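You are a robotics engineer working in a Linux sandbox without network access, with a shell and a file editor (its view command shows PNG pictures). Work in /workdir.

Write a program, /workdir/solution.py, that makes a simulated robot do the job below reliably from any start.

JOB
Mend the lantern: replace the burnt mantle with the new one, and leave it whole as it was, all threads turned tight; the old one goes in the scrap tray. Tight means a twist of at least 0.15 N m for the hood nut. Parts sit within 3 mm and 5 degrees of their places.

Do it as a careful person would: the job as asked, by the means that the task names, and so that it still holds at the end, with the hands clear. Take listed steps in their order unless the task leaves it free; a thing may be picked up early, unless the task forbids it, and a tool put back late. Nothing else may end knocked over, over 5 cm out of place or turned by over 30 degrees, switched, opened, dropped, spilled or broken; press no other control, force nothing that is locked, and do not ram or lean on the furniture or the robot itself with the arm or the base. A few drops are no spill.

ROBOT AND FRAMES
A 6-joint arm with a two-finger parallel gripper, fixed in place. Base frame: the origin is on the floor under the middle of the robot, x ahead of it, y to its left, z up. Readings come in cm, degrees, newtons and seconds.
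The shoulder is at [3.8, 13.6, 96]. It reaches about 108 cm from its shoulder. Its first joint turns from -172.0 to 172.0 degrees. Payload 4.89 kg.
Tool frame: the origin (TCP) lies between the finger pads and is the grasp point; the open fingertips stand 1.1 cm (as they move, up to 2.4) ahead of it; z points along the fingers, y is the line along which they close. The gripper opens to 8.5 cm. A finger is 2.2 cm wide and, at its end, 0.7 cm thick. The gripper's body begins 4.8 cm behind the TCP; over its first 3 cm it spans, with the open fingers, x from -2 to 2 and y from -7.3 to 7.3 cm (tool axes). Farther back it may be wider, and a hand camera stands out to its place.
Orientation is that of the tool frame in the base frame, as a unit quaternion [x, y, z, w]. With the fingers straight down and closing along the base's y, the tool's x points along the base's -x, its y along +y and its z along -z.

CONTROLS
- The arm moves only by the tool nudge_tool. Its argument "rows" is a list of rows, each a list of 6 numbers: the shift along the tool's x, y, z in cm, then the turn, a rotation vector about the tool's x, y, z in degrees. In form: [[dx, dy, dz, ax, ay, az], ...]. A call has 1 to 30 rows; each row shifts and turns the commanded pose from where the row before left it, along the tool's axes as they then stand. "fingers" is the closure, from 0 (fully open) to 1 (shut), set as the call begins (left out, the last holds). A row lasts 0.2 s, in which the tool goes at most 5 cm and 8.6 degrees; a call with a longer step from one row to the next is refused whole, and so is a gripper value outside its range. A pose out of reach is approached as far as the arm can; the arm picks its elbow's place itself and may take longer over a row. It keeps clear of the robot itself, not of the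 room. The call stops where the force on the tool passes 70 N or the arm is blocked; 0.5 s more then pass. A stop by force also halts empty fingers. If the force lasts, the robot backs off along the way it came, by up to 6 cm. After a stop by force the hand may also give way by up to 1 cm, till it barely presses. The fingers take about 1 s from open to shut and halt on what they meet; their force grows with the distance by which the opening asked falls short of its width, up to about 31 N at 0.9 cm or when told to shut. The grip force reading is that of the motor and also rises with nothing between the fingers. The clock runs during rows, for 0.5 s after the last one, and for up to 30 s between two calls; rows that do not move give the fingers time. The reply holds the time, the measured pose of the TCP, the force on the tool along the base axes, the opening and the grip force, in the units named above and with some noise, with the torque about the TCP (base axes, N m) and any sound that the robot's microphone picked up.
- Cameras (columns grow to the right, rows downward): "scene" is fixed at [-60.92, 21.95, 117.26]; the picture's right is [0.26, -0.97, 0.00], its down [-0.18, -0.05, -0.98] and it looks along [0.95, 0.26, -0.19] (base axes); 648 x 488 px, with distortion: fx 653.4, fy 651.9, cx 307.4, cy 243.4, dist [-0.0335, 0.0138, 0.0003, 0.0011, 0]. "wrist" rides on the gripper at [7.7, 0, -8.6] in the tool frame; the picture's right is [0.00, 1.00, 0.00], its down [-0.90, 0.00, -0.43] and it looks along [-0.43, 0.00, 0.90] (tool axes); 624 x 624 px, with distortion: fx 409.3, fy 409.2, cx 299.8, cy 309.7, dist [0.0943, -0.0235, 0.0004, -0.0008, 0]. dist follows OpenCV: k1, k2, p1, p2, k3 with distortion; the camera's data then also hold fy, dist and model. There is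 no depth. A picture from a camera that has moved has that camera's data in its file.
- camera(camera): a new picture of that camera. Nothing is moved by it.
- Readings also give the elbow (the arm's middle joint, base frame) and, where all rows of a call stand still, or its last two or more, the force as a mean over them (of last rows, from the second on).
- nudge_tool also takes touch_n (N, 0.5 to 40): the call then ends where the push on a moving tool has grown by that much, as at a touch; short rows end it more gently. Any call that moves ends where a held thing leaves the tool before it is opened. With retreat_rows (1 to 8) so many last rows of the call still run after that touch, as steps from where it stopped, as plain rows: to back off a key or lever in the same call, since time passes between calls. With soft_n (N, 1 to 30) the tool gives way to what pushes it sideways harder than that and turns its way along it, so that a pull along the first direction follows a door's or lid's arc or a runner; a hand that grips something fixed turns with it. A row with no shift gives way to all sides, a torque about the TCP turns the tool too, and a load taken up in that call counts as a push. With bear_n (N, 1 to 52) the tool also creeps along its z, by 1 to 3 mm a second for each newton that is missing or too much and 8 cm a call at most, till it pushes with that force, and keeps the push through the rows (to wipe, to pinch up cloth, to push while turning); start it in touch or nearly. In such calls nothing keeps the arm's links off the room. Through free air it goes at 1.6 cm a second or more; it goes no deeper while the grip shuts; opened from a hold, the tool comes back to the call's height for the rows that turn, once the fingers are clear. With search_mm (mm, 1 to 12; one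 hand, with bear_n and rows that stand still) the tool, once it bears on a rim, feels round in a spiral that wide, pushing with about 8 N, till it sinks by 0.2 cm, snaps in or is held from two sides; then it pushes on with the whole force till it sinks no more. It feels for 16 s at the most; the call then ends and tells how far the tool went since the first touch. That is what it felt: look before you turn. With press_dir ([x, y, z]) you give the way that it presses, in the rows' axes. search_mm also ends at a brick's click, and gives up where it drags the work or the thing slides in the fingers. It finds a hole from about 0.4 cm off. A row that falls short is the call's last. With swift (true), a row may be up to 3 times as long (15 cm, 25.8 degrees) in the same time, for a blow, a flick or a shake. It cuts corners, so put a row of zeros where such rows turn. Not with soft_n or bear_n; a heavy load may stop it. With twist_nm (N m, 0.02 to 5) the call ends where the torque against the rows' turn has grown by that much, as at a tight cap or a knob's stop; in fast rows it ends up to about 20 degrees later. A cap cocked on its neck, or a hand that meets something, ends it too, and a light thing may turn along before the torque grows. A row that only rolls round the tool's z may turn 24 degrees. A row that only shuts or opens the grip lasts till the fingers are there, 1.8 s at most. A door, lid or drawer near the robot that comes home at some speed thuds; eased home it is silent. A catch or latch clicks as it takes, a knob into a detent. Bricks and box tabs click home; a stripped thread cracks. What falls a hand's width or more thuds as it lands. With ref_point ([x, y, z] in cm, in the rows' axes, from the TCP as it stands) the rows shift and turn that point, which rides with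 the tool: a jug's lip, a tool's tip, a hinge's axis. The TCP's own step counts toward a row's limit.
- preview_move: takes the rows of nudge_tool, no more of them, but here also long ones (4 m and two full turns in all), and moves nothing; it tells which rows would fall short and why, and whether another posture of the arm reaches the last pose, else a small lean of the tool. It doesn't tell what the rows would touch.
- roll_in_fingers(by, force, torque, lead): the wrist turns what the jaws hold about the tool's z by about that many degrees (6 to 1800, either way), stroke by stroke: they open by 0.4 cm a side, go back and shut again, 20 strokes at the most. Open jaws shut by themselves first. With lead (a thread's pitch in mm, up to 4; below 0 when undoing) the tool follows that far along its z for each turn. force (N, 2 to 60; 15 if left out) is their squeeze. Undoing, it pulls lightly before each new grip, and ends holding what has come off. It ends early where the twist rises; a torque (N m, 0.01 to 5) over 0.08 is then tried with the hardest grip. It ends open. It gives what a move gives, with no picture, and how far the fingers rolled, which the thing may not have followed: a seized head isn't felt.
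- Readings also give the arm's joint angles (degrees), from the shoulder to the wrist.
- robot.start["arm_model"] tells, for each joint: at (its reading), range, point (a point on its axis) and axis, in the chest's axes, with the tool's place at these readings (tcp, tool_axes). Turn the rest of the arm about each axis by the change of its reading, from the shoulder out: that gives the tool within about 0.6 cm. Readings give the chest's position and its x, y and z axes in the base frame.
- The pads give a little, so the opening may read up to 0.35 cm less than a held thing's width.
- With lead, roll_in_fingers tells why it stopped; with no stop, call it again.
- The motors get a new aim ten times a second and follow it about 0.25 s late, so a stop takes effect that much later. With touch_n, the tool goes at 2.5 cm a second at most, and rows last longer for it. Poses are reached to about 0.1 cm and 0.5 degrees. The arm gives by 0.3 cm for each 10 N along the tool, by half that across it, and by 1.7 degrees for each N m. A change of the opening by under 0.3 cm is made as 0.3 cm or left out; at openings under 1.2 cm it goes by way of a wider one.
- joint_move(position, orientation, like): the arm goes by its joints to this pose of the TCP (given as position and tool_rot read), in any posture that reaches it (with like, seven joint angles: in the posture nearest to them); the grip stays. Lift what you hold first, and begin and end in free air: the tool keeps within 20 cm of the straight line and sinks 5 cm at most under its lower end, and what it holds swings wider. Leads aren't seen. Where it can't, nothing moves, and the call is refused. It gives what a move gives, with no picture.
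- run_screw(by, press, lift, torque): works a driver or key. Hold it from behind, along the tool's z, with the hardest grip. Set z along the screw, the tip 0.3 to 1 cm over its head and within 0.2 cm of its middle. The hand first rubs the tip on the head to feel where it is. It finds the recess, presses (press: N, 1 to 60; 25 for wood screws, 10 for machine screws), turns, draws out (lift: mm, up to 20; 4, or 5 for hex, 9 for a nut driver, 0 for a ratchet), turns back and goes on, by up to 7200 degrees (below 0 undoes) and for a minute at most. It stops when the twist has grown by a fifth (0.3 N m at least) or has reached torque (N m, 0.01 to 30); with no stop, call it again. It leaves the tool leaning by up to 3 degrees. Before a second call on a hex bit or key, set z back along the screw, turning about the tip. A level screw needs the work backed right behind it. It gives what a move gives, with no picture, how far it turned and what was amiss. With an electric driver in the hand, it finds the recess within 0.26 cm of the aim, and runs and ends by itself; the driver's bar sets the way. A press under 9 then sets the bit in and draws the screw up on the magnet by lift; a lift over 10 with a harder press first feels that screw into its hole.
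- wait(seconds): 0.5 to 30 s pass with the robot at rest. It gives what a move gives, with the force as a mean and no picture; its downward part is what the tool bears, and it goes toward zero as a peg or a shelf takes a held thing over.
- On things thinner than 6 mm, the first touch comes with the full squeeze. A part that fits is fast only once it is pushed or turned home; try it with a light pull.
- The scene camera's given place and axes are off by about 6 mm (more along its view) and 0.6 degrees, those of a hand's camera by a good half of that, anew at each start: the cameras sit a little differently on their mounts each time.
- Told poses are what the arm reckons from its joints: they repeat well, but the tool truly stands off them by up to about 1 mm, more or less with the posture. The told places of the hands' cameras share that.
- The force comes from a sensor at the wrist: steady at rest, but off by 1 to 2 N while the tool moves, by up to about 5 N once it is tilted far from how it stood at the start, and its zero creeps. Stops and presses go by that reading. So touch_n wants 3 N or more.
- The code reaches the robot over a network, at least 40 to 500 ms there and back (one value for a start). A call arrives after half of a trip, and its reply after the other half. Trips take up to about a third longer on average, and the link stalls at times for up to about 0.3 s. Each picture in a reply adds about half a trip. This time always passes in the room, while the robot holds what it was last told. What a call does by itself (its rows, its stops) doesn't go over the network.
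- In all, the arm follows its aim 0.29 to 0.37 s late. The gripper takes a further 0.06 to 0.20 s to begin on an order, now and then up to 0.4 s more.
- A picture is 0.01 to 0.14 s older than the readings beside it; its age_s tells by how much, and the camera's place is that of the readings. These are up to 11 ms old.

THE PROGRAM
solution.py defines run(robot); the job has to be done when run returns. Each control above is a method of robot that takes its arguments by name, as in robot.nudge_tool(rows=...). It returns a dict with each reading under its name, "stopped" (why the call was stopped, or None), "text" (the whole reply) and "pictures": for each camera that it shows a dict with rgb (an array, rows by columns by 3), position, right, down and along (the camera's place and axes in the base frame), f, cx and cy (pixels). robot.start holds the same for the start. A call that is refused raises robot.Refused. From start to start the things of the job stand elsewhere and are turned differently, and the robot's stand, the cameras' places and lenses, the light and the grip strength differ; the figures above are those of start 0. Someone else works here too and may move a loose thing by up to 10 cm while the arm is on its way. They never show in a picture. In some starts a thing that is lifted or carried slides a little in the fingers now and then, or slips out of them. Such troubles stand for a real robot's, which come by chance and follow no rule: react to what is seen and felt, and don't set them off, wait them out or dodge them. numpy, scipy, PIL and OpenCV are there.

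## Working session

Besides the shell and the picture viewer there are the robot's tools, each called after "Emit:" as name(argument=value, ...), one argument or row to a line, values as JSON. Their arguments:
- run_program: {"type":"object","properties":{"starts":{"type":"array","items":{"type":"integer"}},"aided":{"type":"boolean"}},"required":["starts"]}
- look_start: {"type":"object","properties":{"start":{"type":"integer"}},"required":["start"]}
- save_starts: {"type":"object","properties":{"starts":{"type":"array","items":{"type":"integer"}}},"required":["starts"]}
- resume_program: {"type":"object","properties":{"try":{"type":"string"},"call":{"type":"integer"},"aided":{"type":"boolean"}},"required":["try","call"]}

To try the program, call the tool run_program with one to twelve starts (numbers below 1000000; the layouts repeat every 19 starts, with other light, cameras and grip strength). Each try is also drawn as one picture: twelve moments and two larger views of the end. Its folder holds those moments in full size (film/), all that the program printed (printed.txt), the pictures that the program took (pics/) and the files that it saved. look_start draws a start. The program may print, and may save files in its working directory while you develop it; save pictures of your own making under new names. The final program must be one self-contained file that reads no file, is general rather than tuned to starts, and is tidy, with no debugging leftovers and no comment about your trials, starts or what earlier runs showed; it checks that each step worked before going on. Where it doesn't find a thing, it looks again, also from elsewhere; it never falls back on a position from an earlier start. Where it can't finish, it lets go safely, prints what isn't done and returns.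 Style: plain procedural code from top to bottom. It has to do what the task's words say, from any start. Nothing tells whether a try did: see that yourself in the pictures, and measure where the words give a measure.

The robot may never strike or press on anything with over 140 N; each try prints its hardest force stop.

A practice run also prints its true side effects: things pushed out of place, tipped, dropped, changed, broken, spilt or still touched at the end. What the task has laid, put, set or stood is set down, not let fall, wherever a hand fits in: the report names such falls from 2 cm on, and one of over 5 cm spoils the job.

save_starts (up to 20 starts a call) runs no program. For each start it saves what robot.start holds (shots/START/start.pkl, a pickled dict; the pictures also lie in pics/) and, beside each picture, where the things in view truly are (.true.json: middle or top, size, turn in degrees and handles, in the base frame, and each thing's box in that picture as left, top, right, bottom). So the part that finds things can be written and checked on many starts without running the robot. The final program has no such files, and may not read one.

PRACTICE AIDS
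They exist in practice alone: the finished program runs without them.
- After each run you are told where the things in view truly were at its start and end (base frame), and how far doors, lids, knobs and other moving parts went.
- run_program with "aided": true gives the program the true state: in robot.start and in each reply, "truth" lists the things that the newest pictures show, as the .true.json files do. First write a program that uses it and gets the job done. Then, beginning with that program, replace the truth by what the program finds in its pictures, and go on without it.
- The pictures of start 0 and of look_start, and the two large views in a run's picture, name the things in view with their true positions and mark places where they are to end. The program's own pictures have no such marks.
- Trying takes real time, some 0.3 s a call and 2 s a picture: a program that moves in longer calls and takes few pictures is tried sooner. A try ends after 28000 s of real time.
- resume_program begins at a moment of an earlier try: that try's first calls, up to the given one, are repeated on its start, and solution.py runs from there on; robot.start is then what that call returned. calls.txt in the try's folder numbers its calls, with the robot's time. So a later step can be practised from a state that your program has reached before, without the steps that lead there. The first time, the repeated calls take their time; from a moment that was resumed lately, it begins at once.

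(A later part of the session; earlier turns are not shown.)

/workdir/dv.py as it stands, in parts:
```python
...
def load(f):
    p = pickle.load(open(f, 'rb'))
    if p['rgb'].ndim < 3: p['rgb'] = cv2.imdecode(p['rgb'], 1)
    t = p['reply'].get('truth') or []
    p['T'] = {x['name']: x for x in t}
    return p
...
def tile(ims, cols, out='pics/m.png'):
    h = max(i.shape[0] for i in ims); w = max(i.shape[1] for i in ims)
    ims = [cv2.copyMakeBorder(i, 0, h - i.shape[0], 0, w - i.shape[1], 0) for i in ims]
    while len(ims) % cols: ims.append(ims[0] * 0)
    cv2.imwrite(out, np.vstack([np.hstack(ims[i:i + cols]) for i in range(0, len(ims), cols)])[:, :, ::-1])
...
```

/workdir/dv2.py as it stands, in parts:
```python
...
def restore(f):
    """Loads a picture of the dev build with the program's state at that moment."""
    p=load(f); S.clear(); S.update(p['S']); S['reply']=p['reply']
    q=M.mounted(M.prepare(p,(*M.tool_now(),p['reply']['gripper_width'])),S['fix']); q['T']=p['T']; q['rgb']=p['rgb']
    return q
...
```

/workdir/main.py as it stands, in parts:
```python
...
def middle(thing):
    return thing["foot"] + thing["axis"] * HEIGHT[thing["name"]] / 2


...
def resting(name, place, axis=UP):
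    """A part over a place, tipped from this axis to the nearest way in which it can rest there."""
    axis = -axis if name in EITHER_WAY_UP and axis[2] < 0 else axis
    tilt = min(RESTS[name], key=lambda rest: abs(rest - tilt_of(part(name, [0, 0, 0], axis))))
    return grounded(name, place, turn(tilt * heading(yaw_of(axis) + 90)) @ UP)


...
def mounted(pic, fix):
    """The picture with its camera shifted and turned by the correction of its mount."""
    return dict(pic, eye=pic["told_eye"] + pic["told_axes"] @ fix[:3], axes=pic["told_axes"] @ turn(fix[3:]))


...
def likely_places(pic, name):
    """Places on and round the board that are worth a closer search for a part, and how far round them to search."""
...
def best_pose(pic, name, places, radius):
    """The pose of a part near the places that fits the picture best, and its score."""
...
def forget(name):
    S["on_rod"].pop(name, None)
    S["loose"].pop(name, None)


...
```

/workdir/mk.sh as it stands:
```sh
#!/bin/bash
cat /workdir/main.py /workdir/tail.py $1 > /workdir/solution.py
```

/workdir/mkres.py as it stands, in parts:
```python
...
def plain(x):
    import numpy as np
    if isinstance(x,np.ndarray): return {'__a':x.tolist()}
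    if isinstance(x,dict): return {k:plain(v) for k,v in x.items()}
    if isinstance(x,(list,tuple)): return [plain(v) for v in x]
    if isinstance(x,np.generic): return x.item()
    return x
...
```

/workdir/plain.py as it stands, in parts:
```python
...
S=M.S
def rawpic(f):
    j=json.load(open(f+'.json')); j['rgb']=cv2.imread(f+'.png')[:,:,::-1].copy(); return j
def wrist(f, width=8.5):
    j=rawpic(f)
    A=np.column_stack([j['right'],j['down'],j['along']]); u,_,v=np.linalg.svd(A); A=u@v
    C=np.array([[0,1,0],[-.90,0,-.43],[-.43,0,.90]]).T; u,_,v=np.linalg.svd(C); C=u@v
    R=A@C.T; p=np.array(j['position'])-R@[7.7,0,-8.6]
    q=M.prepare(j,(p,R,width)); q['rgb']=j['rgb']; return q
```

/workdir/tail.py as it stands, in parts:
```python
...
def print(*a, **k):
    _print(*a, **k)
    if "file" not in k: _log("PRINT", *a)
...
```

```bash
cd /workdir; cat plain.py; ls runs/032_start206/pics | tr '\n' ' '; echo; tail -60 runs/032_start206/calls.txt | tr '\n' ';'; cat runs/032_start206/pics/$(ls runs/032_start206/pics | grep json | tail -1)
```

```text
import json, cv2, numpy as np, main as M
from dv2 import draw, tile, zoom
S=M.S
def rawpic(f):
    j=json.load(open(f+'.json')); j['rgb']=cv2.imread(f+'.png')[:,:,::-1].copy(); return j
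def wrist(f, width=8.5):
    j=rawpic(f)
    A=np.column_stack([j['right'],j['down'],j['along']]); u,_,v=np.linalg.svd(A); A=u@v
    C=np.array([[0,1,0],[-.90,0,-.43],[-.43,0,.90]]).T; u,_,v=np.linalg.svd(C); C=u@v
    R=A@C.T; p=np.array(j['position'])-R@[7.7,0,-8.6]
    q=M.prepare(j,(p,R,width)); q['rgb']=j['rgb']; return q
000_scene.json 000_scene.png 000_wrist.json 000_wrist.png 004_scene.json 004_scene.png 007_wrist.json 007_wrist.png 010_wrist.json 010_wrist.png 012_wrist.json 012_wrist.png 015_wrist.json 015_wrist.png 017_wrist.json 017_wrist.png 028_wrist.json 028_wrist.png 030_wrist.json 030_wrist.png 034_wrist.json 034_wrist.png 037_wrist.json 037_wrist.png 129_wrist.json 129_wrist.png 133_wrist.json 133_wrist.png 137_wrist.json 137_wrist.png 150_wrist.json 150_wrist.png 155_wrist.json 155_wrist.png 158_wrist.json 158_wrist.png 171_wrist.json 171_wrist.png 175_wrist.json 175_wrist.png 178_wrist.json 178_wrist.png 193_wrist.json 193_wrist.png 198_wrist.json 198_wrist.png 201_wrist.json 201_wrist.png 211_wrist.json 211_wrist.png 219_wrist.json 219_wrist.png 222_wrist.json 222_wrist.png 225_wrist.json 225_wrist.png 229_wrist.json 229_wrist.png 240_wrist.json 240_wrist.png 242_wrist.json 242_wrist.png 245_wrist.json 245_wrist.png 247_wrist.json 247_wrist.png 249_wrist.json 249_wrist.png 251_wrist.json 251_wrist.png 253_wrist.json 253_wrist.png 255_wrist.json 255_wrist.png 258_wrist.json 258_wrist.png 260_wrist.json 260_wrist.png 262_wrist.json 262_wrist.png 264_wrist.json 264_wrist.png 266_wrist.json 266_wrist.png 269_wrist.json 269_wrist.png 271_wrist.json 271_wrist.png 
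173 326.7 s nudge_tool;174 327.7 s nudge_tool;175 329.9 s nudge_tool;176 330.1 s camera;177 332.8 s nudge_tool;178 334.8 s nudge_tool;179 339.0 s nudge_tool;180 342.6 s nudge_tool;181 343.8 s nudge_tool;182 346.0 s nudge_tool;183 346.2 s camera;184 348.4 s nudge_tool;185 350.2 s nudge_tool;186 350.3 s camera;187 352.9 s nudge_tool;188 353.9 s nudge_tool;189 354.1 s camera;190 355.4 s nudge_tool;191 358.6 s nudge_tool;192 358.7 s camera;193 360.0 s nudge_tool;194 361.0 s nudge_tool;195 362.0 s nudge_tool;196 363.0 s nudge_tool;197 364.6 s nudge_tool;198 367.4 s nudge_tool;199 368.9 s nudge_tool;200 370.5 s nudge_tool;201 371.9 s nudge_tool;202 373.7 s nudge_tool;203 373.9 s camera;204 375.5 s nudge_tool;205 375.7 s camera;206 378.0 s nudge_tool;207 378.2 s camera;208 380.9 s nudge_tool;209 381.0 s camera;210 384.4 s nudge_tool;211 384.6 s camera;212 388.6 s nudge_tool;213 388.8 s camera;214 392.3 s nudge_tool;215 392.5 s camera;216 397.4 s nudge_tool;217 397.6 s camera;218 400.9 s nudge_tool;219 401.1 s camera;220 404.8 s nudge_tool;221 405.0 s camera;222 409.7 s nudge_tool;223 409.9 s camera;224 417.1 s nudge_tool;225 417.3 s camera;226 419.9 s nudge_tool;227 420.1 s camera;228 424.0 s nudge_tool;229 424.1 s camera;230 429.2 s nudge_tool;231 429.4 s camera;232 432.1 s nudge_tool;{"position": [2.81, 70.95, 112.04], "right": [0.5081, 0.8613, 0.0046], "down": [0.776, -0.4601, 0.4313], "along": [0.3735, -0.2156, -0.9022], "f": 409.3, "cx": 299.8, "cy": 309.7, "fy": 409.2, "dist": [0.0943, -0.0235, 0.0004, -0.0008, 0], "model": "radial", "age_s": 0.034}
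```

View /workdir/runs/032_start206/film.png

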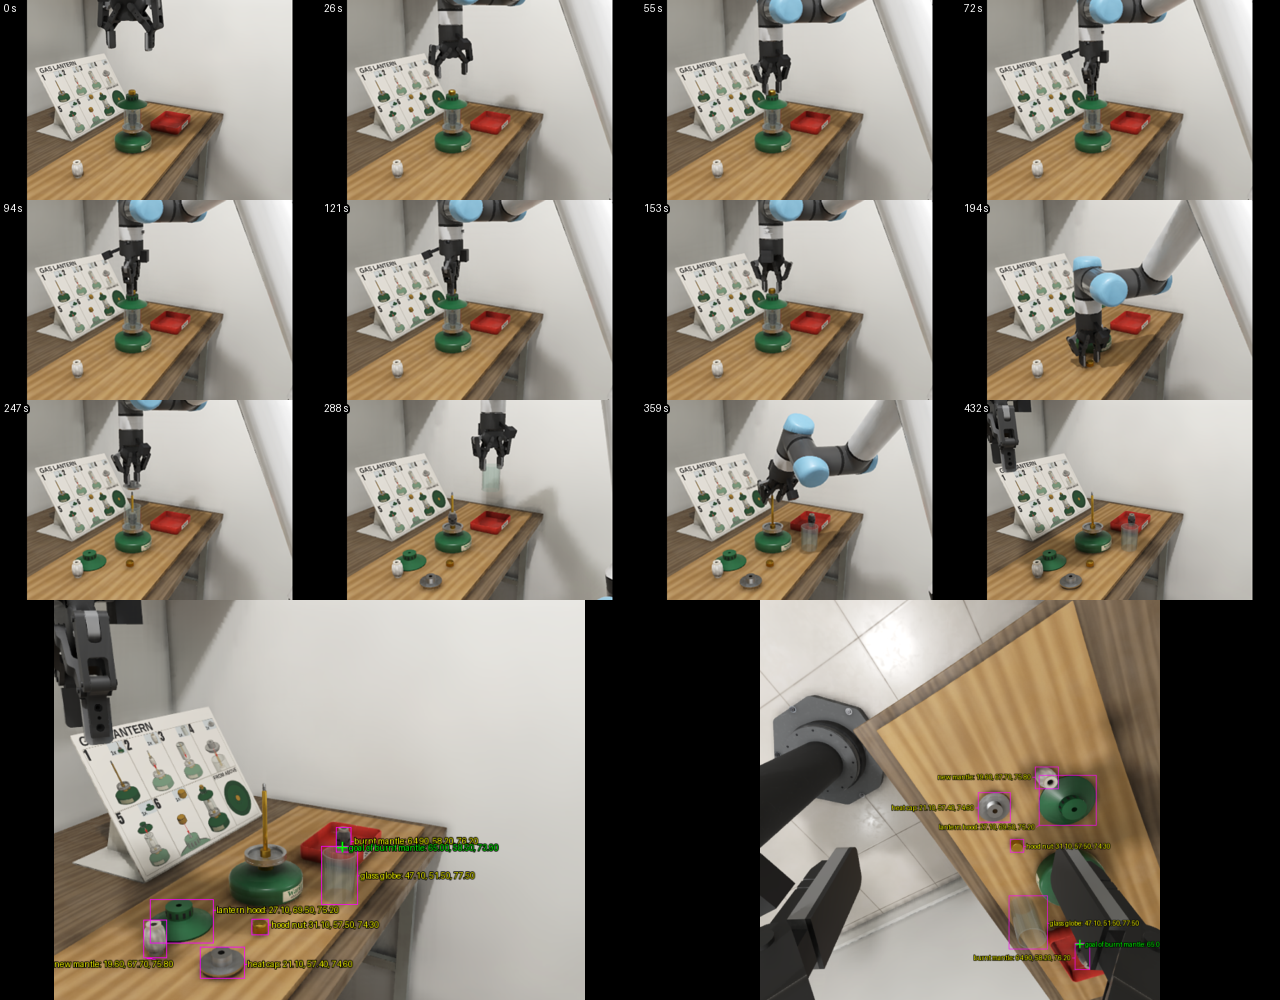

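```bash
cd /workdir; cat > t28.py <<'E'
import cv2,numpy as np,sys
from plain import *
run=sys.argv[1]
ims=[]
for n in sys.argv[2:]:
    j=rawpic(f'runs/{run}/pics/{n}_wrist'); im=j['rgb'].copy(); cv2.putText(im,n+' '+str(np.round(j['position'])),(5,25),0,0.8,(255,0,255),2); ims.append(cv2.resize(im,(420,420),interpolation=cv2.INTER_AREA))
tile(ims)
E
sed -n '/def tile/,/imwrite/p' dv.py; python3 t28.py 032_start206 007 010 225 229 240 245 247 249 251
```

```text
def tile(ims, cols, out='pics/m.png'):
    h = max(i.shape[0] for i in ims); w = max(i.shape[1] for i in ims)
    ims = [cv2.copyMakeBorder(i, 0, h - i.shape[0], 0, w - i.shape[1], 0) for i in ims]
    while len(ims) % cols: ims.append(ims[0] * 0)
    cv2.imwrite(out, np.vstack([np.hstack(ims[i:i + cols]) for i in range(0, len(ims), cols)])[:, :, ::-1])Traceback (most recent call last):
  File "/workdir/t28.py", line 7, in <module>
    tile(ims)
    ~~~~^^^^^
TypeError: tile() missing 1 required positional argument: 'cols'
```

View /workdir/pics/m.png

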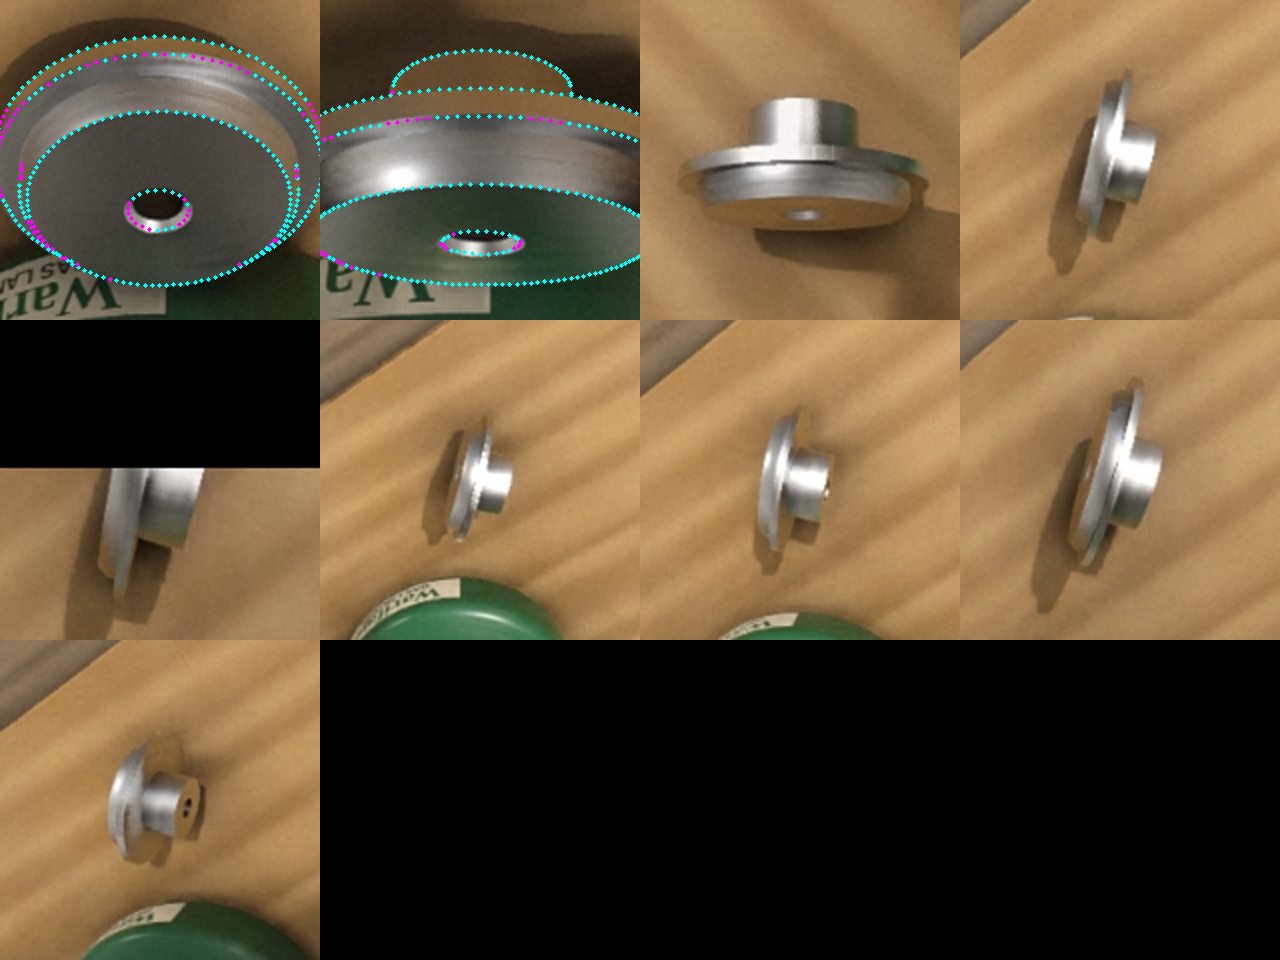

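```bash
cd /workdir; sed -i 's/^tile(ims)/tile(ims,3)/' t28.py; python3 t28.py 032_start206 007 028 030 034 225 229 242 245 247
```

```text
(no output)
```

View /workdir/pics/m.png

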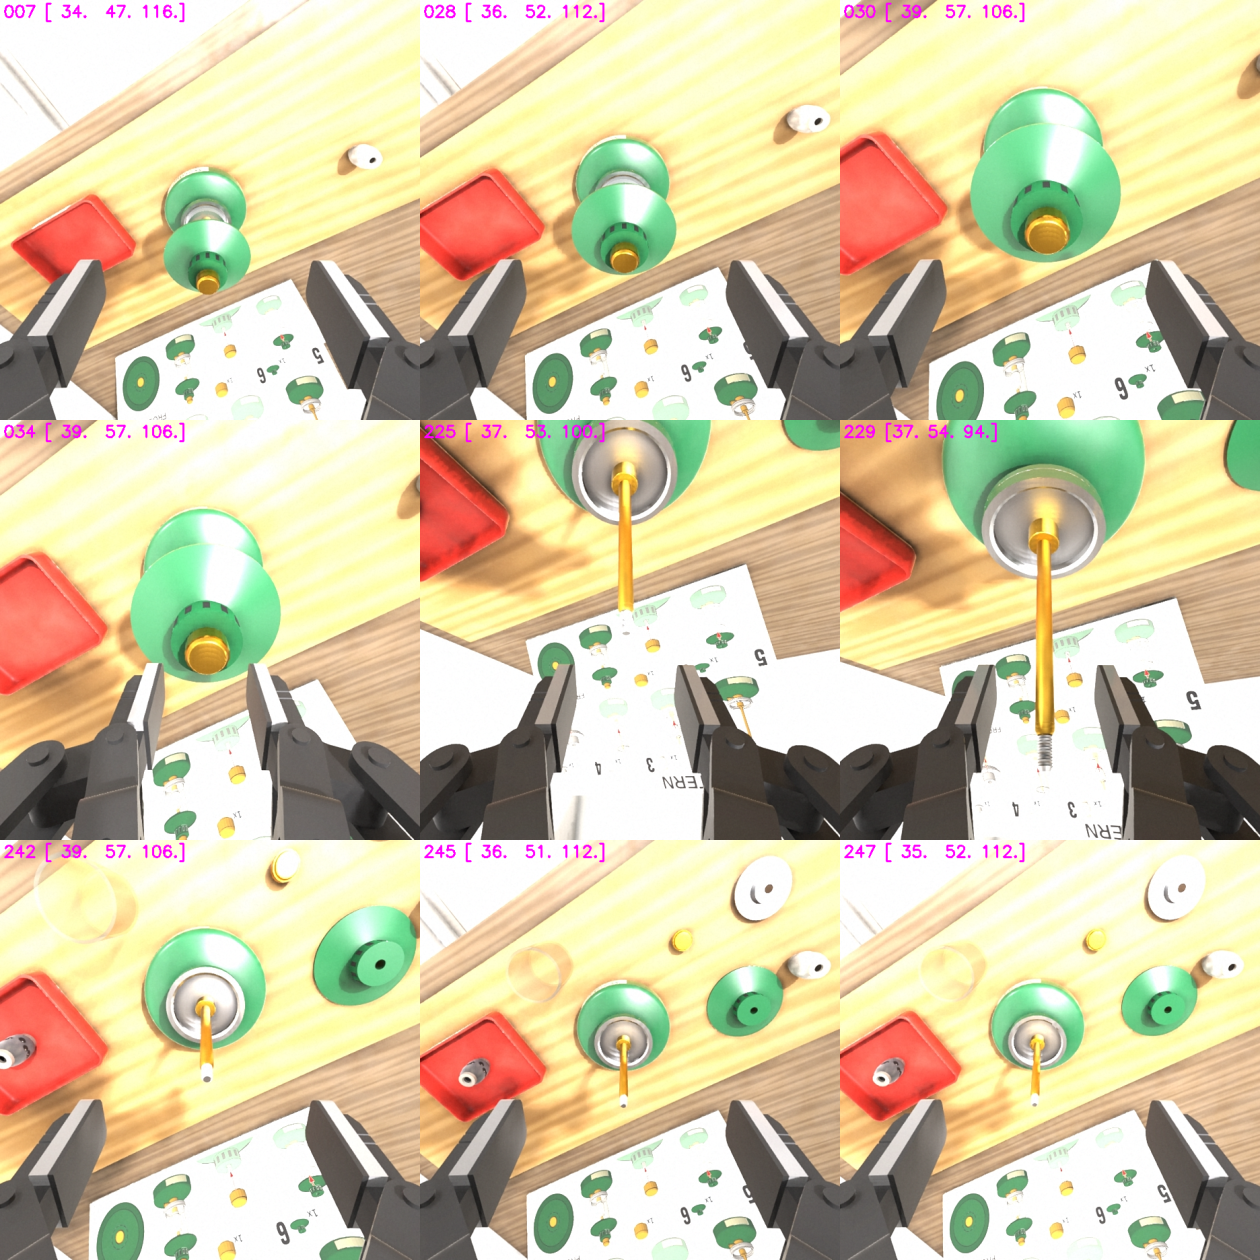

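```bash
cd /workdir; ls runs/032_start200/pics | grep png | tail -22 | cut -c1-3 | tr '\n' ' '; python3 t28.py 032_start200 $(ls runs/032_start200/pics | grep png | tail -16 | cut -c1-3 | head -12)
```

```text
247 252 258 260 263 265 267 269 271 274 276 278 280 282 284 287 289 291 293 295 298 300 
```

View /workdir/pics/m.png

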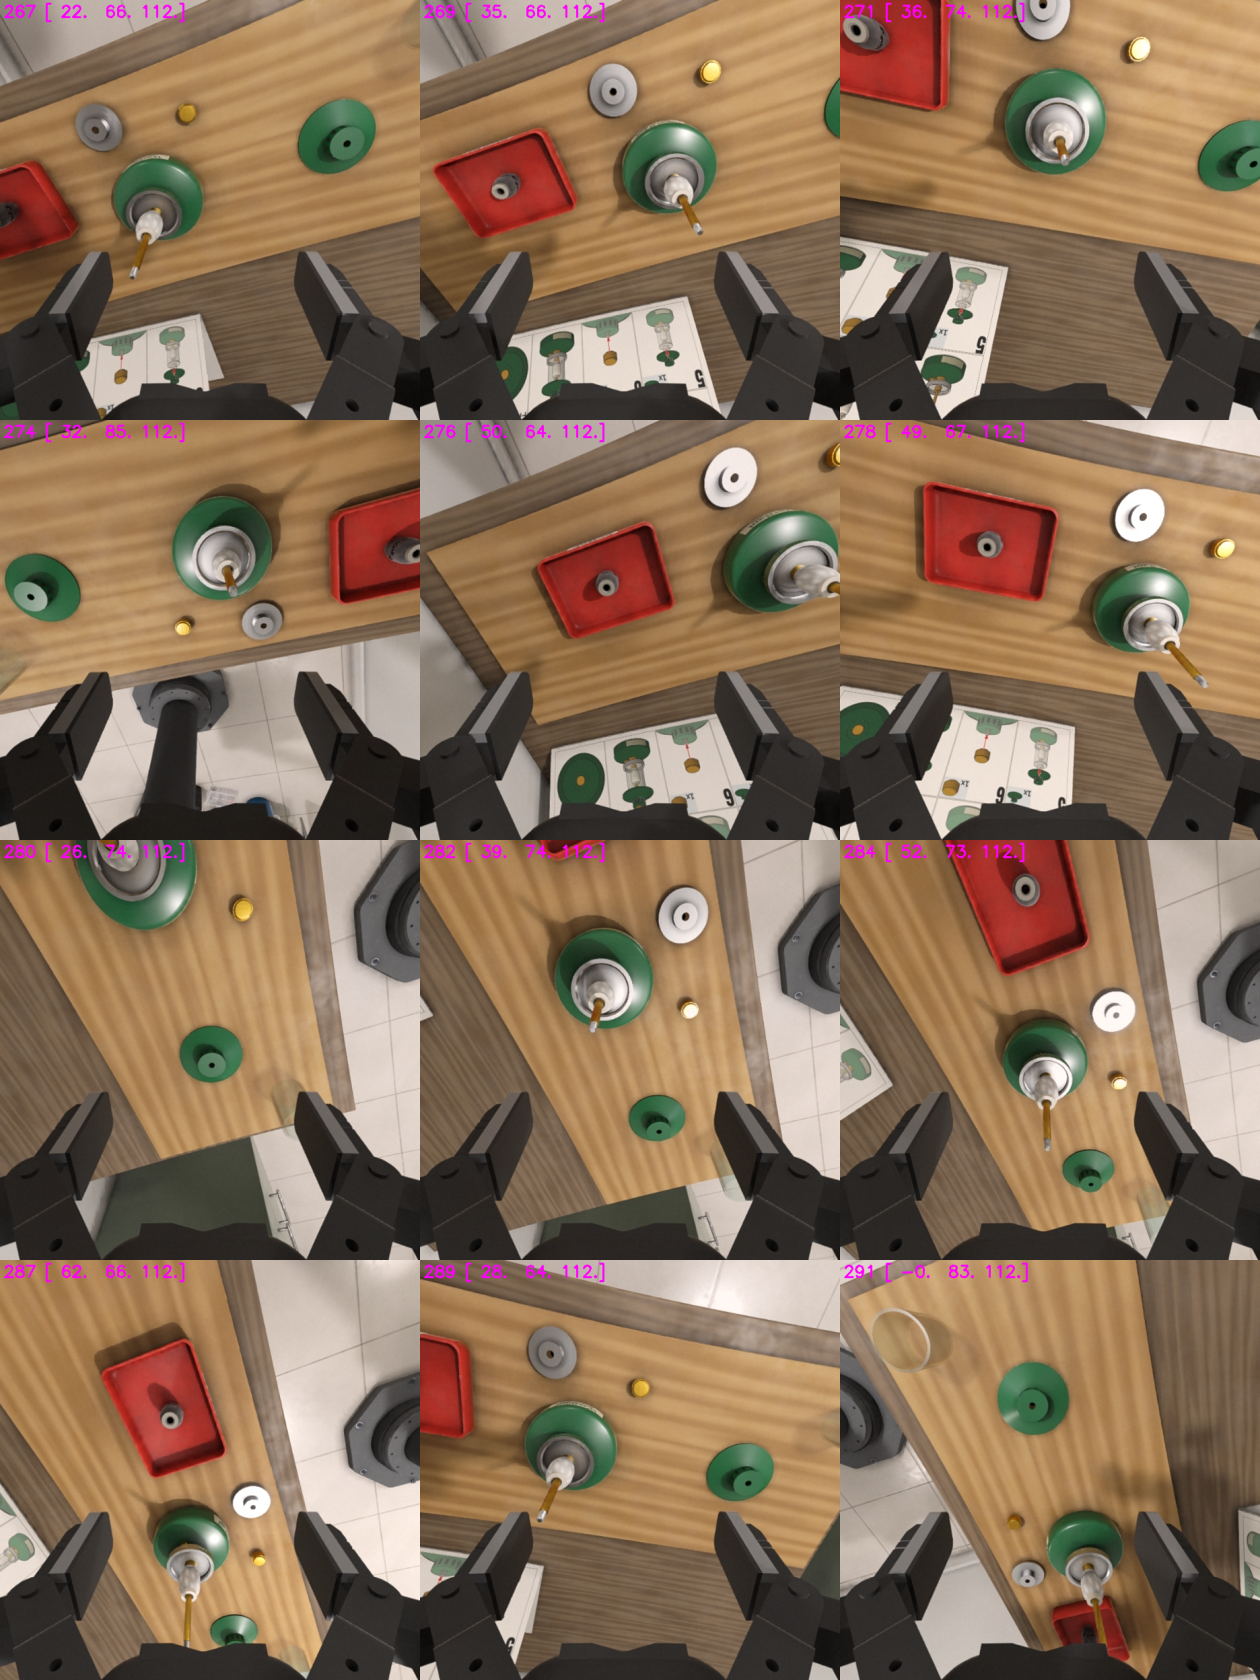

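```bash
cd /workdir; python3 t28.py 032_start200 007 258 260 263 265 293; cat t22.py | head -40
```

```text
from dv2 import *
import sys
def test(f,name):
    p=restore(f); t=p['T'].get(NAMES[name]); M.forget(name); t0=time.time()
    pl,r=M.likely_places(p,name)
    th,sc=M.best_pose(p,name,pl,r)
    print(f[5:],name,'true tilt',t and t['tilt'],'places',[np.linalg.norm((x-t['centre'])[:2]).round(1).item() for x in pl] if t else len(pl),'->',round(float(sc),2),th and ((M.middle(th)-t['centre']) if t else M.middle(th)).round(1),th and round(M.tilt_of(th)),f'{time.time()-t0:.1f}s',flush=True)
    return p,th
if __name__=='__main__':
    for f in pickle.load(open('globes.pkl','rb')): test(f,'globe')
    for f in ['runs/019_start12/027.pkl','runs/019_start12/037.pkl']: test(f,'cap')
    import random; random.seed(1)
    fs=[f for f in sorted(glob.glob('runs/019_start12/*.pkl'))[20:45]]
    for f in fs:
        t=load(f)['T'].get('heat cap')
        if t and t['tilt']>5: test(f,'cap')Traceback (most recent call last):
  File "/workdir/t28.py", line 6, in <module>
    j=rawpic(f'runs/{run}/pics/{n}_wrist'); im=j['rgb'].copy(); cv2.putText(im,n+' '+str(np.round(j['position'])),(5,25),0,0.8,(255,0,255),2); ims.append(cv2.resize(im,(420,420),interpolation=cv2.INTER_AREA))
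  File "/workdir/plain.py", line 5, in rawpic
    j=json.load(open(f+'.json')); j['rgb']=cv2.imread(f+'.png')[:,:,::-1].copy(); return j
                ~~~~^^^^^^^^^^^
FileNotFoundError: [Errno 2] No such file or directory: 'runs/032_start200/pics/007_wrist.json'
```

View /workdir/pics/m.png

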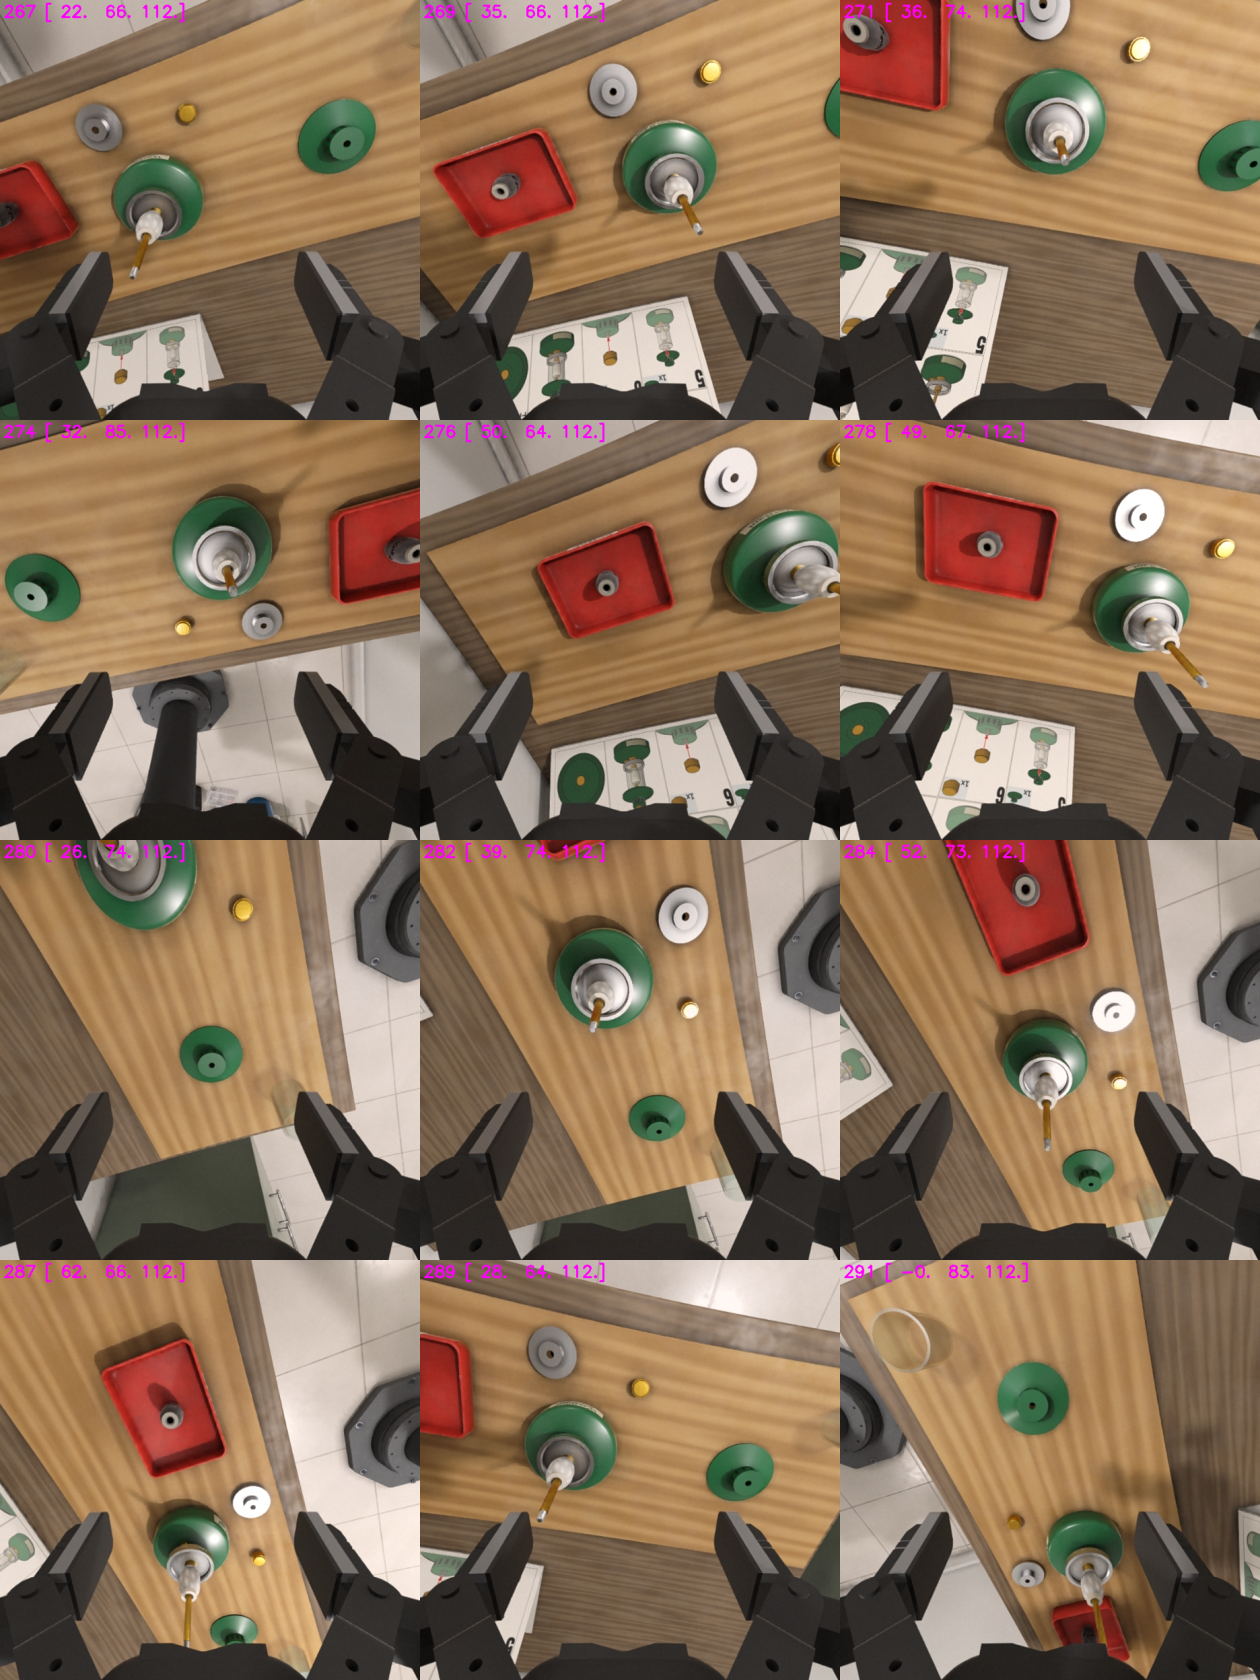

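```bash
cd /workdir; ./mk.sh; ls shots | tr '\n' ' '
```

```text
0 1 10 11 12 13 14 15 16 17 18 2 3 4 5 6 7 8 9 
```

Emit:
run_program(
  starts=[200,206],
  aided=true,
)

```text
start 200: the program ran to its end; ended at 718 s after 346 calls; force stops 0; side effects: none; picture: runs/033_start200/film.png
truly, at the start (base frame, cm): new mantle middle [19.2, 83.1, 75.8], turned -40.0 degrees; glass globe middle [33.0, 78.5, 84.1], turned 0.0 degrees; heat cap middle [33.0, 78.5, 88.6], turned 0.0 degrees; lantern hood middle [33.0, 78.5, 90.3], turned 0.0 degrees; hood nut middle [33.0, 78.5, 92.8], turned 0.0 degrees; burnt mantle middle [33.0, 78.5, 83.6], turned 0.0 degrees; scrap top [55.0, 73.5, 73.9], turned 0.0 degrees
truly, at the end (base frame, cm): new mantle middle [32.9, 78.7, 83.6], turned -43.0 degrees; glass globe middle [32.9, 78.7, 84.1], turned -3.0 degrees; heat cap middle [32.9, 78.8, 88.6], turned -1.0 degrees; lantern hood middle [32.9, 78.8, 90.3], turned -4.0 degrees; hood nut middle [32.9, 78.7, 92.8], turned 107.0 degrees; burnt mantle middle [55.0, 73.3, 76.2], turned 0.0 degrees; scrap top [55.0, 73.5, 73.9], turned 0.0 degrees; lantern base middle [32.9, 78.7, 83.3], turned -3.0 degrees; mending board middle [33.0, 78.5, 72.7], turned 0.0 degrees; scrap tray middle [55.0, 73.5, 75.0], turned 0.0 degrees
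197 s: the hood nut is on the board.
234 s: the hood is on the board.
271 s: the heat cap is on the board.
312 s: the globe is on the board.
365 s: the burnt mantle is in the tray.
418 s: the new mantle is on the rod.
471 s: the globe is on the rod.
515 s: the heat cap is on the rod.
558 s: the hood is on the rod.
The nut is tight with 0.33 N m, +0.01 cm from its first height.
716 s: the hood nut is on the rod.
The lantern is mended.

start 206: the program ran to its end; ended at 432 s after 230 calls; force stops 0; side effects: none; picture: runs/033_start206/film.png
truly, at the start (base frame, cm): new mantle middle [19.6, 67.7, 75.8], turned -175.0 degrees; glass globe middle [43.0, 63.5, 84.1], turned 0.0 degrees; lantern hood middle [43.0, 63.5, 90.3], turned 0.0 degrees; hood nut middle [43.0, 63.5, 92.8], turned 0.0 degrees; burnt mantle middle [43.0, 63.5, 83.6], turned 0.0 degrees; scrap top [65.0, 58.5, 73.9], turned 0.0 degrees; lantern base middle [43.0, 63.5, 83.3], turned 0.0 degrees
truly, at the end (base frame, cm): new mantle middle [19.6, 67.7, 75.8], turned -175.0 degrees; glass globe middle [45.0, 51.4, 77.5], turned 0.0 degrees; heat cap middle [21.1, 57.5, 74.6], turned -9.0 degrees; lantern hood middle [27.0, 69.6, 75.2], turned 0.0 degrees; hood nut middle [31.0, 57.5, 74.3], turned 127.0 degrees; burnt mantle middle [65.0, 58.3, 76.2], turned 0.0 degrees; scrap top [65.0, 58.5, 73.9], turned 0.0 degrees
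199 s: the hood nut is on the board.
231 s: the hood is on the board.
265 s: the heat cap is on the board.
302 s: the globe is on the board.
350 s: the burnt mantle is in the tray.
364 s: starting over with the new mantle: the fingers didn't shut on it.
Stopped: the new mantle isn't to be found. Not done: the new mantle to the rod, the globe to the rod, the heat cap to the rod, the hood to the rod, the hood nut to the rod.
```

```bash
cd /workdir; grep -E "place|look 1 " runs/033_start200/log.txt; awk '$1>418 && $1<432' runs/033_start200/log.txt | cut -c1-160; rm -f pics/m.png; python3 t28.py 032_start200 247 252 258 260 263 265; python3 - <<'E'
from dv2 import *
for r in sorted(glob.glob('runs/0[23][0-9]_start*/008.pkl')):
    q=pickle.load(open(r,'rb')); s=q['S']
    if 'wood' in s: print(r[5:-8], s['wood'], (s['board']['centre']-s['lantern'][:2]).round(0), s['board']['half'].round(0))
E
```

```text
   8.9 look 1 find_lantern<survey [29.56, 67.77, 107.61] [71.0, 0.0]
 178.5 place [-8.0, -10.0, 0.0] 70.78
 215.6 place [-26.0, 0.0, 0.0] 70.78
 254.9 place [2.0, -12.0, 0.0] 70.78
 295.8 place [-28.0, -12.0, 0.0] 70.78
 418.3 look 26 put_on_rod<bring [32.65, 77.99, 96.97] [71.0, 33.0]
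 418.3     refit base 2 0.95 moved [0.03, -0.03, 0.0] ('err', [-0.15, 0.1, -0.05], 'tilt', 0, 0)
 418.3     refit mantle 3 0.88 moved [-0.04, -0.13, 0.09] ('err', [-0.19, 0.07, 0.13], 'tilt', 0, 0)
 418.3 PRINT 418 s: the new mantle is on the rod.
 418.3 === done ('mantle', 'rod')
 418.3 hold [70.78, 0.0, 5.8, 0.0]
 426.2 look 27 measure<pick [4.89, 66.91, 86.12] [71.0, 0.0]
 426.2     refit globe 2 0.87 moved [-0.02, -0.03, 0.0] ('err', [-0.17, 0.08, -0.01], 'tilt', 0, 0)
 430.8 look 28 measure<pick [4.9, 66.93, 81.89] [71.0, 0.0]
 430.8     refit globe 2 0.8 moved [0.02, 0.0, 0.0] ('err', [-0.16, 0.08, -0.01], 'tilt', 0, 0)
021_start15 [ 0.24 -0.41  4.78] [ 3. -0.] [40. 17.]
021_start16 [ 0.21 -0.41  4.77] [2. 0.] [42. 17.]
021_start17 [ 0.23 -0.42  4.83] [ 1. -0.] [37. 17.]
022_start15 [ 0.24 -0.41  4.83] [3. 0.] [40. 17.]
022_start16 [ 0.21 -0.41  4.78] [ 2. -0.] [42. 17.]
022_start18 [ 0.24 -0.42  4.75] [0. 0.] [44. 17.]
022_start24 [ 0.17 -0.38  4.79] [0. 0.] [44. 17.]
023_start15 [ 0.24 -0.41  4.83] [3. 0.] [40. 17.]
024_start15 [ 0.24 -0.41  4.83] [3. 0.] [40. 17.]
025_start16 [ 0.21 -0.41  4.78] [ 2. -0.] [42. 17.]
026_start18 [ 0.24 -0.42  4.75] [0. 0.] [44. 17.]
027_start100 [ 0.23 -0.41  4.86] [2. 0.] [42. 17.]
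027_start101 [ 0.24 -0.4   4.8 ] [2. 0.] [41. 17.]
027_start102 [ 0.27 -0.46  4.75] [1. 0.] [37. 17.]
027_start103 [ 0.21 -0.42  4.76] [ 0. -0.] [38. 17.]
027_start104 [ 0.22 -0.4   4.82] [3. 0.] [41. 17.]
027_start105 [ 0.21 -0.38  4.65] [0. 0.] [44. 17.]
027_start106 [ 0.24 -0.42  4.86] [2. 0.] [42. 17.]
027_start107 [ 0.23 -0.43  4.73] [ 0. -0.] [44. 17.]
027_start108 [ 0.25 -0.42  4.81] [ 0. -0.] [34. 17.]
027_start109 [ 0.21 -0.39  5.03] [ 2. -0.] [42. 17.]
031_start110 [ 0.2  -0.43  4.73] [-1. -0.] [35. 17.]
031_start111 [ 0.26 -0.41  4.93] [-0.  0.] [37. 17.]
031_start112 [ 0.21 -0.46  4.81] [3. 0.] [41. 17.]
031_start113 [ 0.29 -0.47  4.78] [ 0. -0.] [42. 17.]
031_start114 [ 0.3  -0.44  4.71] [ 3. -0.] [41. 17.]
031_start115 [ 0.22 -0.39  4.79] [0. 0.] [44. 17.]
031_start116 [ 0.24 -0.41  4.82] [3. 0.] [41. 17.]
031_start117 [ 0.24 -0.4   4.88] [3. 0.] [39. 17.]
031_start118 [ 0.25 -0.41  4.78] [2. 0.] [42. 17.]
031_start122 [ 0.24 -0.4   4.84] [3. 0.] [40. 17.]
033_start200 [ 0.25 -0.39  4.82] [ 5. -0.] [38. 17.]
033_start206 [ 0.   -0.31  5.46] [-4.  0.] [39. 17.]
```

View /workdir/pics/m.png

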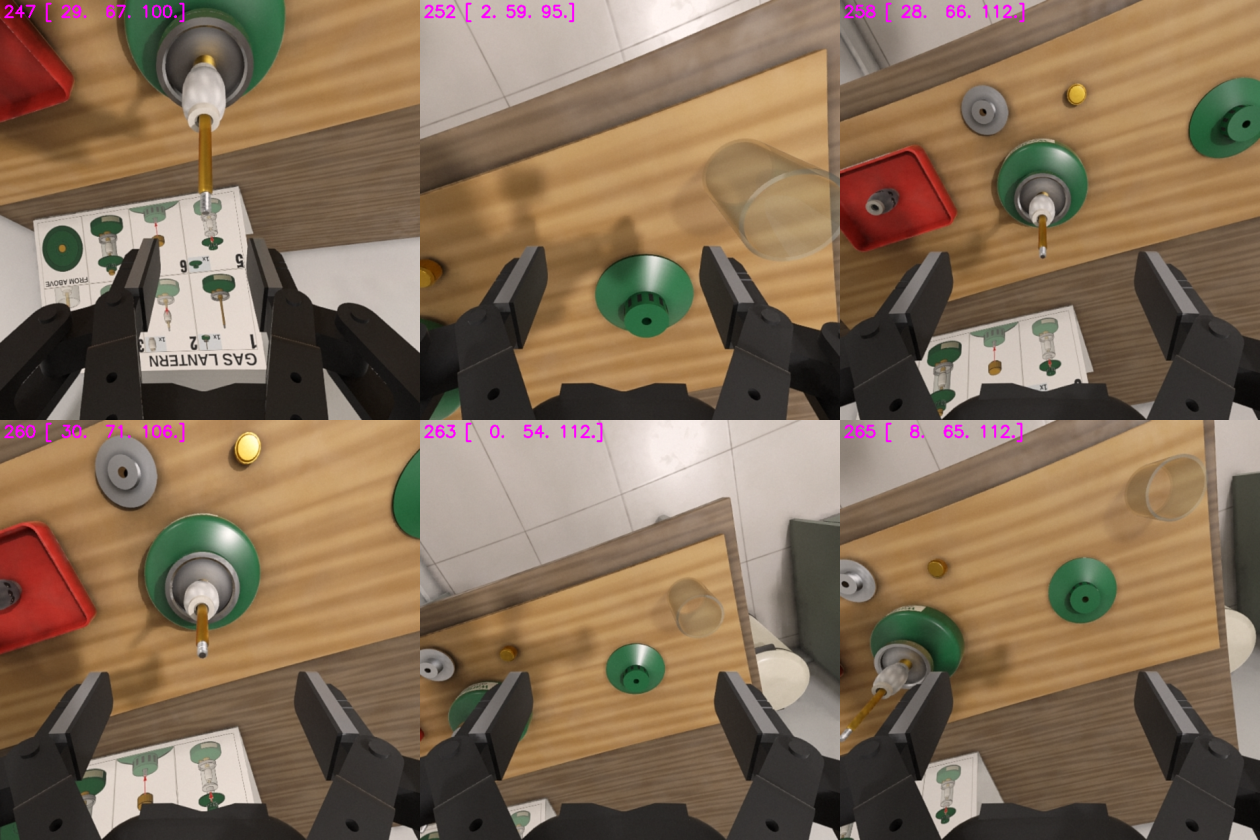

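Emit:
save_starts(
  starts=[5000,5001,5002,5003,5004,5005,5006,5007,5008,5009,5010,5011,5012,5013,5014,5015,5016,5017,5018,5019],
)

```text
shots/5000: start.pkl, pics/000_scene.true.json, pics/000_wrist.true.json
shots/5001: start.pkl, pics/000_scene.true.json, pics/000_wrist.true.json
shots/5002: start.pkl, pics/000_scene.true.json, pics/000_wrist.true.json
shots/5003: start.pkl, pics/000_scene.true.json, pics/000_wrist.true.json
shots/5004: start.pkl, pics/000_scene.true.json, pics/000_wrist.true.json
shots/5005: start.pkl, pics/000_scene.true.json, pics/000_wrist.true.json
shots/5006: start.pkl, pics/000_scene.true.json, pics/000_wrist.true.json
shots/5007: start.pkl, pics/000_scene.true.json, pics/000_wrist.true.json
shots/5008: start.pkl, pics/000_scene.true.json, pics/000_wrist.true.json
shots/5009: start.pkl, pics/000_scene.true.json, pics/000_wrist.true.json
shots/5010: start.pkl, pics/000_scene.true.json, pics/000_wrist.true.json
shots/5011: start.pkl, pics/000_scene.true.json, pics/000_wrist.true.json
shots/5012: start.pkl, pics/000_scene.true.json, pics/000_wrist.true.json
shots/5013: start.pkl, pics/000_scene.true.json, pics/000_wrist.true.json
shots/5014: start.pkl, pics/000_scene.true.json, pics/000_wrist.true.json
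shots/5015: start.pkl, pics/000_scene.true.json, pics/000_wrist.true.json
shots/5016: start.pkl, pics/000_scene.true.json, pics/000_wrist.true.json
shots/5017: start.pkl, pics/000_scene.true.json, pics/000_wrist.true.json
shots/5018: start.pkl, pics/000_scene.true.json, pics/000_wrist.true.json
shots/5019: start.pkl, pics/000_scene.true.json, pics/000_wrist.true.json
```

```bash
cd /workdir; cat > t29.py <<'E'
from dv2 import *
import plain
restore('runs/033_start200/027.pkl'); M.forget('globe')
S['loose']['cap']=M.resting('cap',np.array([36.9,66.6,0]))
for wide in (0,1):
    if wide: S['board']['centre']=S['lantern'][:2].copy(); S['board']['half']=np.array([44,16.7])
    for n in ('263','265','291'):
        p=M.mounted(plain.wrist(f'runs/032_start200/pics/{n}_wrist'),S['fix'])
        pl,r=M.likely_places(p,'globe'); th,sc=M.best_pose(p,'globe',pl,r)
        print(wide,n,[np.linalg.norm(x[:2]-[-4.3,68.9]).round(1).item() for x in pl],round(float(sc),2),th and M.middle(th))
E
OMP_NUM_THREADS=1 python3 t29.py
```

```text
0 263 [38.5, 9.5, 4.2] 0.42 [34.93 68.06 76.39]
0 265 [38.4, 44.1, 47.4] 0.37 [34.55 68.71 76.39]
0 291 [38.9, 37.1, 44.1, 42.4, 15.9, 53.2] 0.51 [34.59 70.   76.39]
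1 263 [38.5, 27.4, 15.1, 17.8, 21.9, 3.8] 0.41 [34.93 68.05 76.39]
1 265 [38.5, 44.2, 25.1, 21.0, 15.6, 29.3] 0.47 [-12.22  93.21  74.89]
1 291 [38.7, 37.2, 44.2, 15.7, 42.4, 53.2] 0.51 [30.38 56.81 74.89]
```

Emit:
save_starts(
  starts=[5020,5021,5022,5023,5024,5025,5026,5027,5028,5029,5030,5031,5032,5033,5034,5035,5036,5037,5038,5039],
)

```text
shots/5020: start.pkl, pics/000_scene.true.json, pics/000_wrist.true.json
shots/5021: start.pkl, pics/000_scene.true.json, pics/000_wrist.true.json
shots/5022: start.pkl, pics/000_scene.true.json, pics/000_wrist.true.json
shots/5023: start.pkl, pics/000_scene.true.json, pics/000_wrist.true.json
shots/5024: start.pkl, pics/000_scene.true.json, pics/000_wrist.true.json
shots/5025: start.pkl, pics/000_scene.true.json, pics/000_wrist.true.json
shots/5026: start.pkl, pics/000_scene.true.json, pics/000_wrist.true.json
shots/5027: start.pkl, pics/000_scene.true.json, pics/000_wrist.true.json
shots/5028: start.pkl, pics/000_scene.true.json, pics/000_wrist.true.json
shots/5029: start.pkl, pics/000_scene.true.json, pics/000_wrist.true.json
shots/5030: start.pkl, pics/000_scene.true.json, pics/000_wrist.true.json
shots/5031: start.pkl, pics/000_scene.true.json, pics/000_wrist.true.json
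shots/5032: start.pkl, pics/000_scene.true.json, pics/000_wrist.true.json
shots/5033: start.pkl, pics/000_scene.true.json, pics/000_wrist.true.json
shots/5034: start.pkl, pics/000_scene.true.json, pics/000_wrist.true.json
shots/5035: start.pkl, pics/000_scene.true.json, pics/000_wrist.true.json
shots/5036: start.pkl, pics/000_scene.true.json, pics/000_wrist.true.json
shots/5037: start.pkl, pics/000_scene.true.json, pics/000_wrist.true.json
shots/5038: start.pkl, pics/000_scene.true.json, pics/000_wrist.true.json
shots/5039: start.pkl, pics/000_scene.true.json, pics/000_wrist.true.json
```

Emit:
save_starts(
  starts=[5040,5041,5042,5043,5044,5045,5046,5047,5048,5049,5050,5051,5052,5053,5054,5055,5056,5057,5058,5059],
)

```text
shots/5040: start.pkl, pics/000_scene.true.json, pics/000_wrist.true.json
shots/5041: start.pkl, pics/000_scene.true.json, pics/000_wrist.true.json
shots/5042: start.pkl, pics/000_scene.true.json, pics/000_wrist.true.json
shots/5043: start.pkl, pics/000_scene.true.json, pics/000_wrist.true.json
shots/5044: start.pkl, pics/000_scene.true.json, pics/000_wrist.true.json
shots/5045: start.pkl, pics/000_scene.true.json, pics/000_wrist.true.json
shots/5046: start.pkl, pics/000_scene.true.json, pics/000_wrist.true.json
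shots/5047: start.pkl, pics/000_scene.true.json, pics/000_wrist.true.json
shots/5048: start.pkl, pics/000_scene.true.json, pics/000_wrist.true.json
shots/5049: start.pkl, pics/000_scene.true.json, pics/000_wrist.true.json
shots/5050: start.pkl, pics/000_scene.true.json, pics/000_wrist.true.json
shots/5051: start.pkl, pics/000_scene.true.json, pics/000_wrist.true.json
shots/5052: start.pkl, pics/000_scene.true.json, pics/000_wrist.true.json
shots/5053: start.pkl, pics/000_scene.true.json, pics/000_wrist.true.json
shots/5054: start.pkl, pics/000_scene.true.json, pics/000_wrist.true.json
shots/5055: start.pkl, pics/000_scene.true.json, pics/000_wrist.true.json
shots/5056: start.pkl, pics/000_scene.true.json, pics/000_wrist.true.json
shots/5057: start.pkl, pics/000_scene.true.json, pics/000_wrist.true.json
shots/5058: start.pkl, pics/000_scene.true.json, pics/000_wrist.true.json
shots/5059: start.pkl, pics/000_scene.true.json, pics/000_wrist.true.json
```

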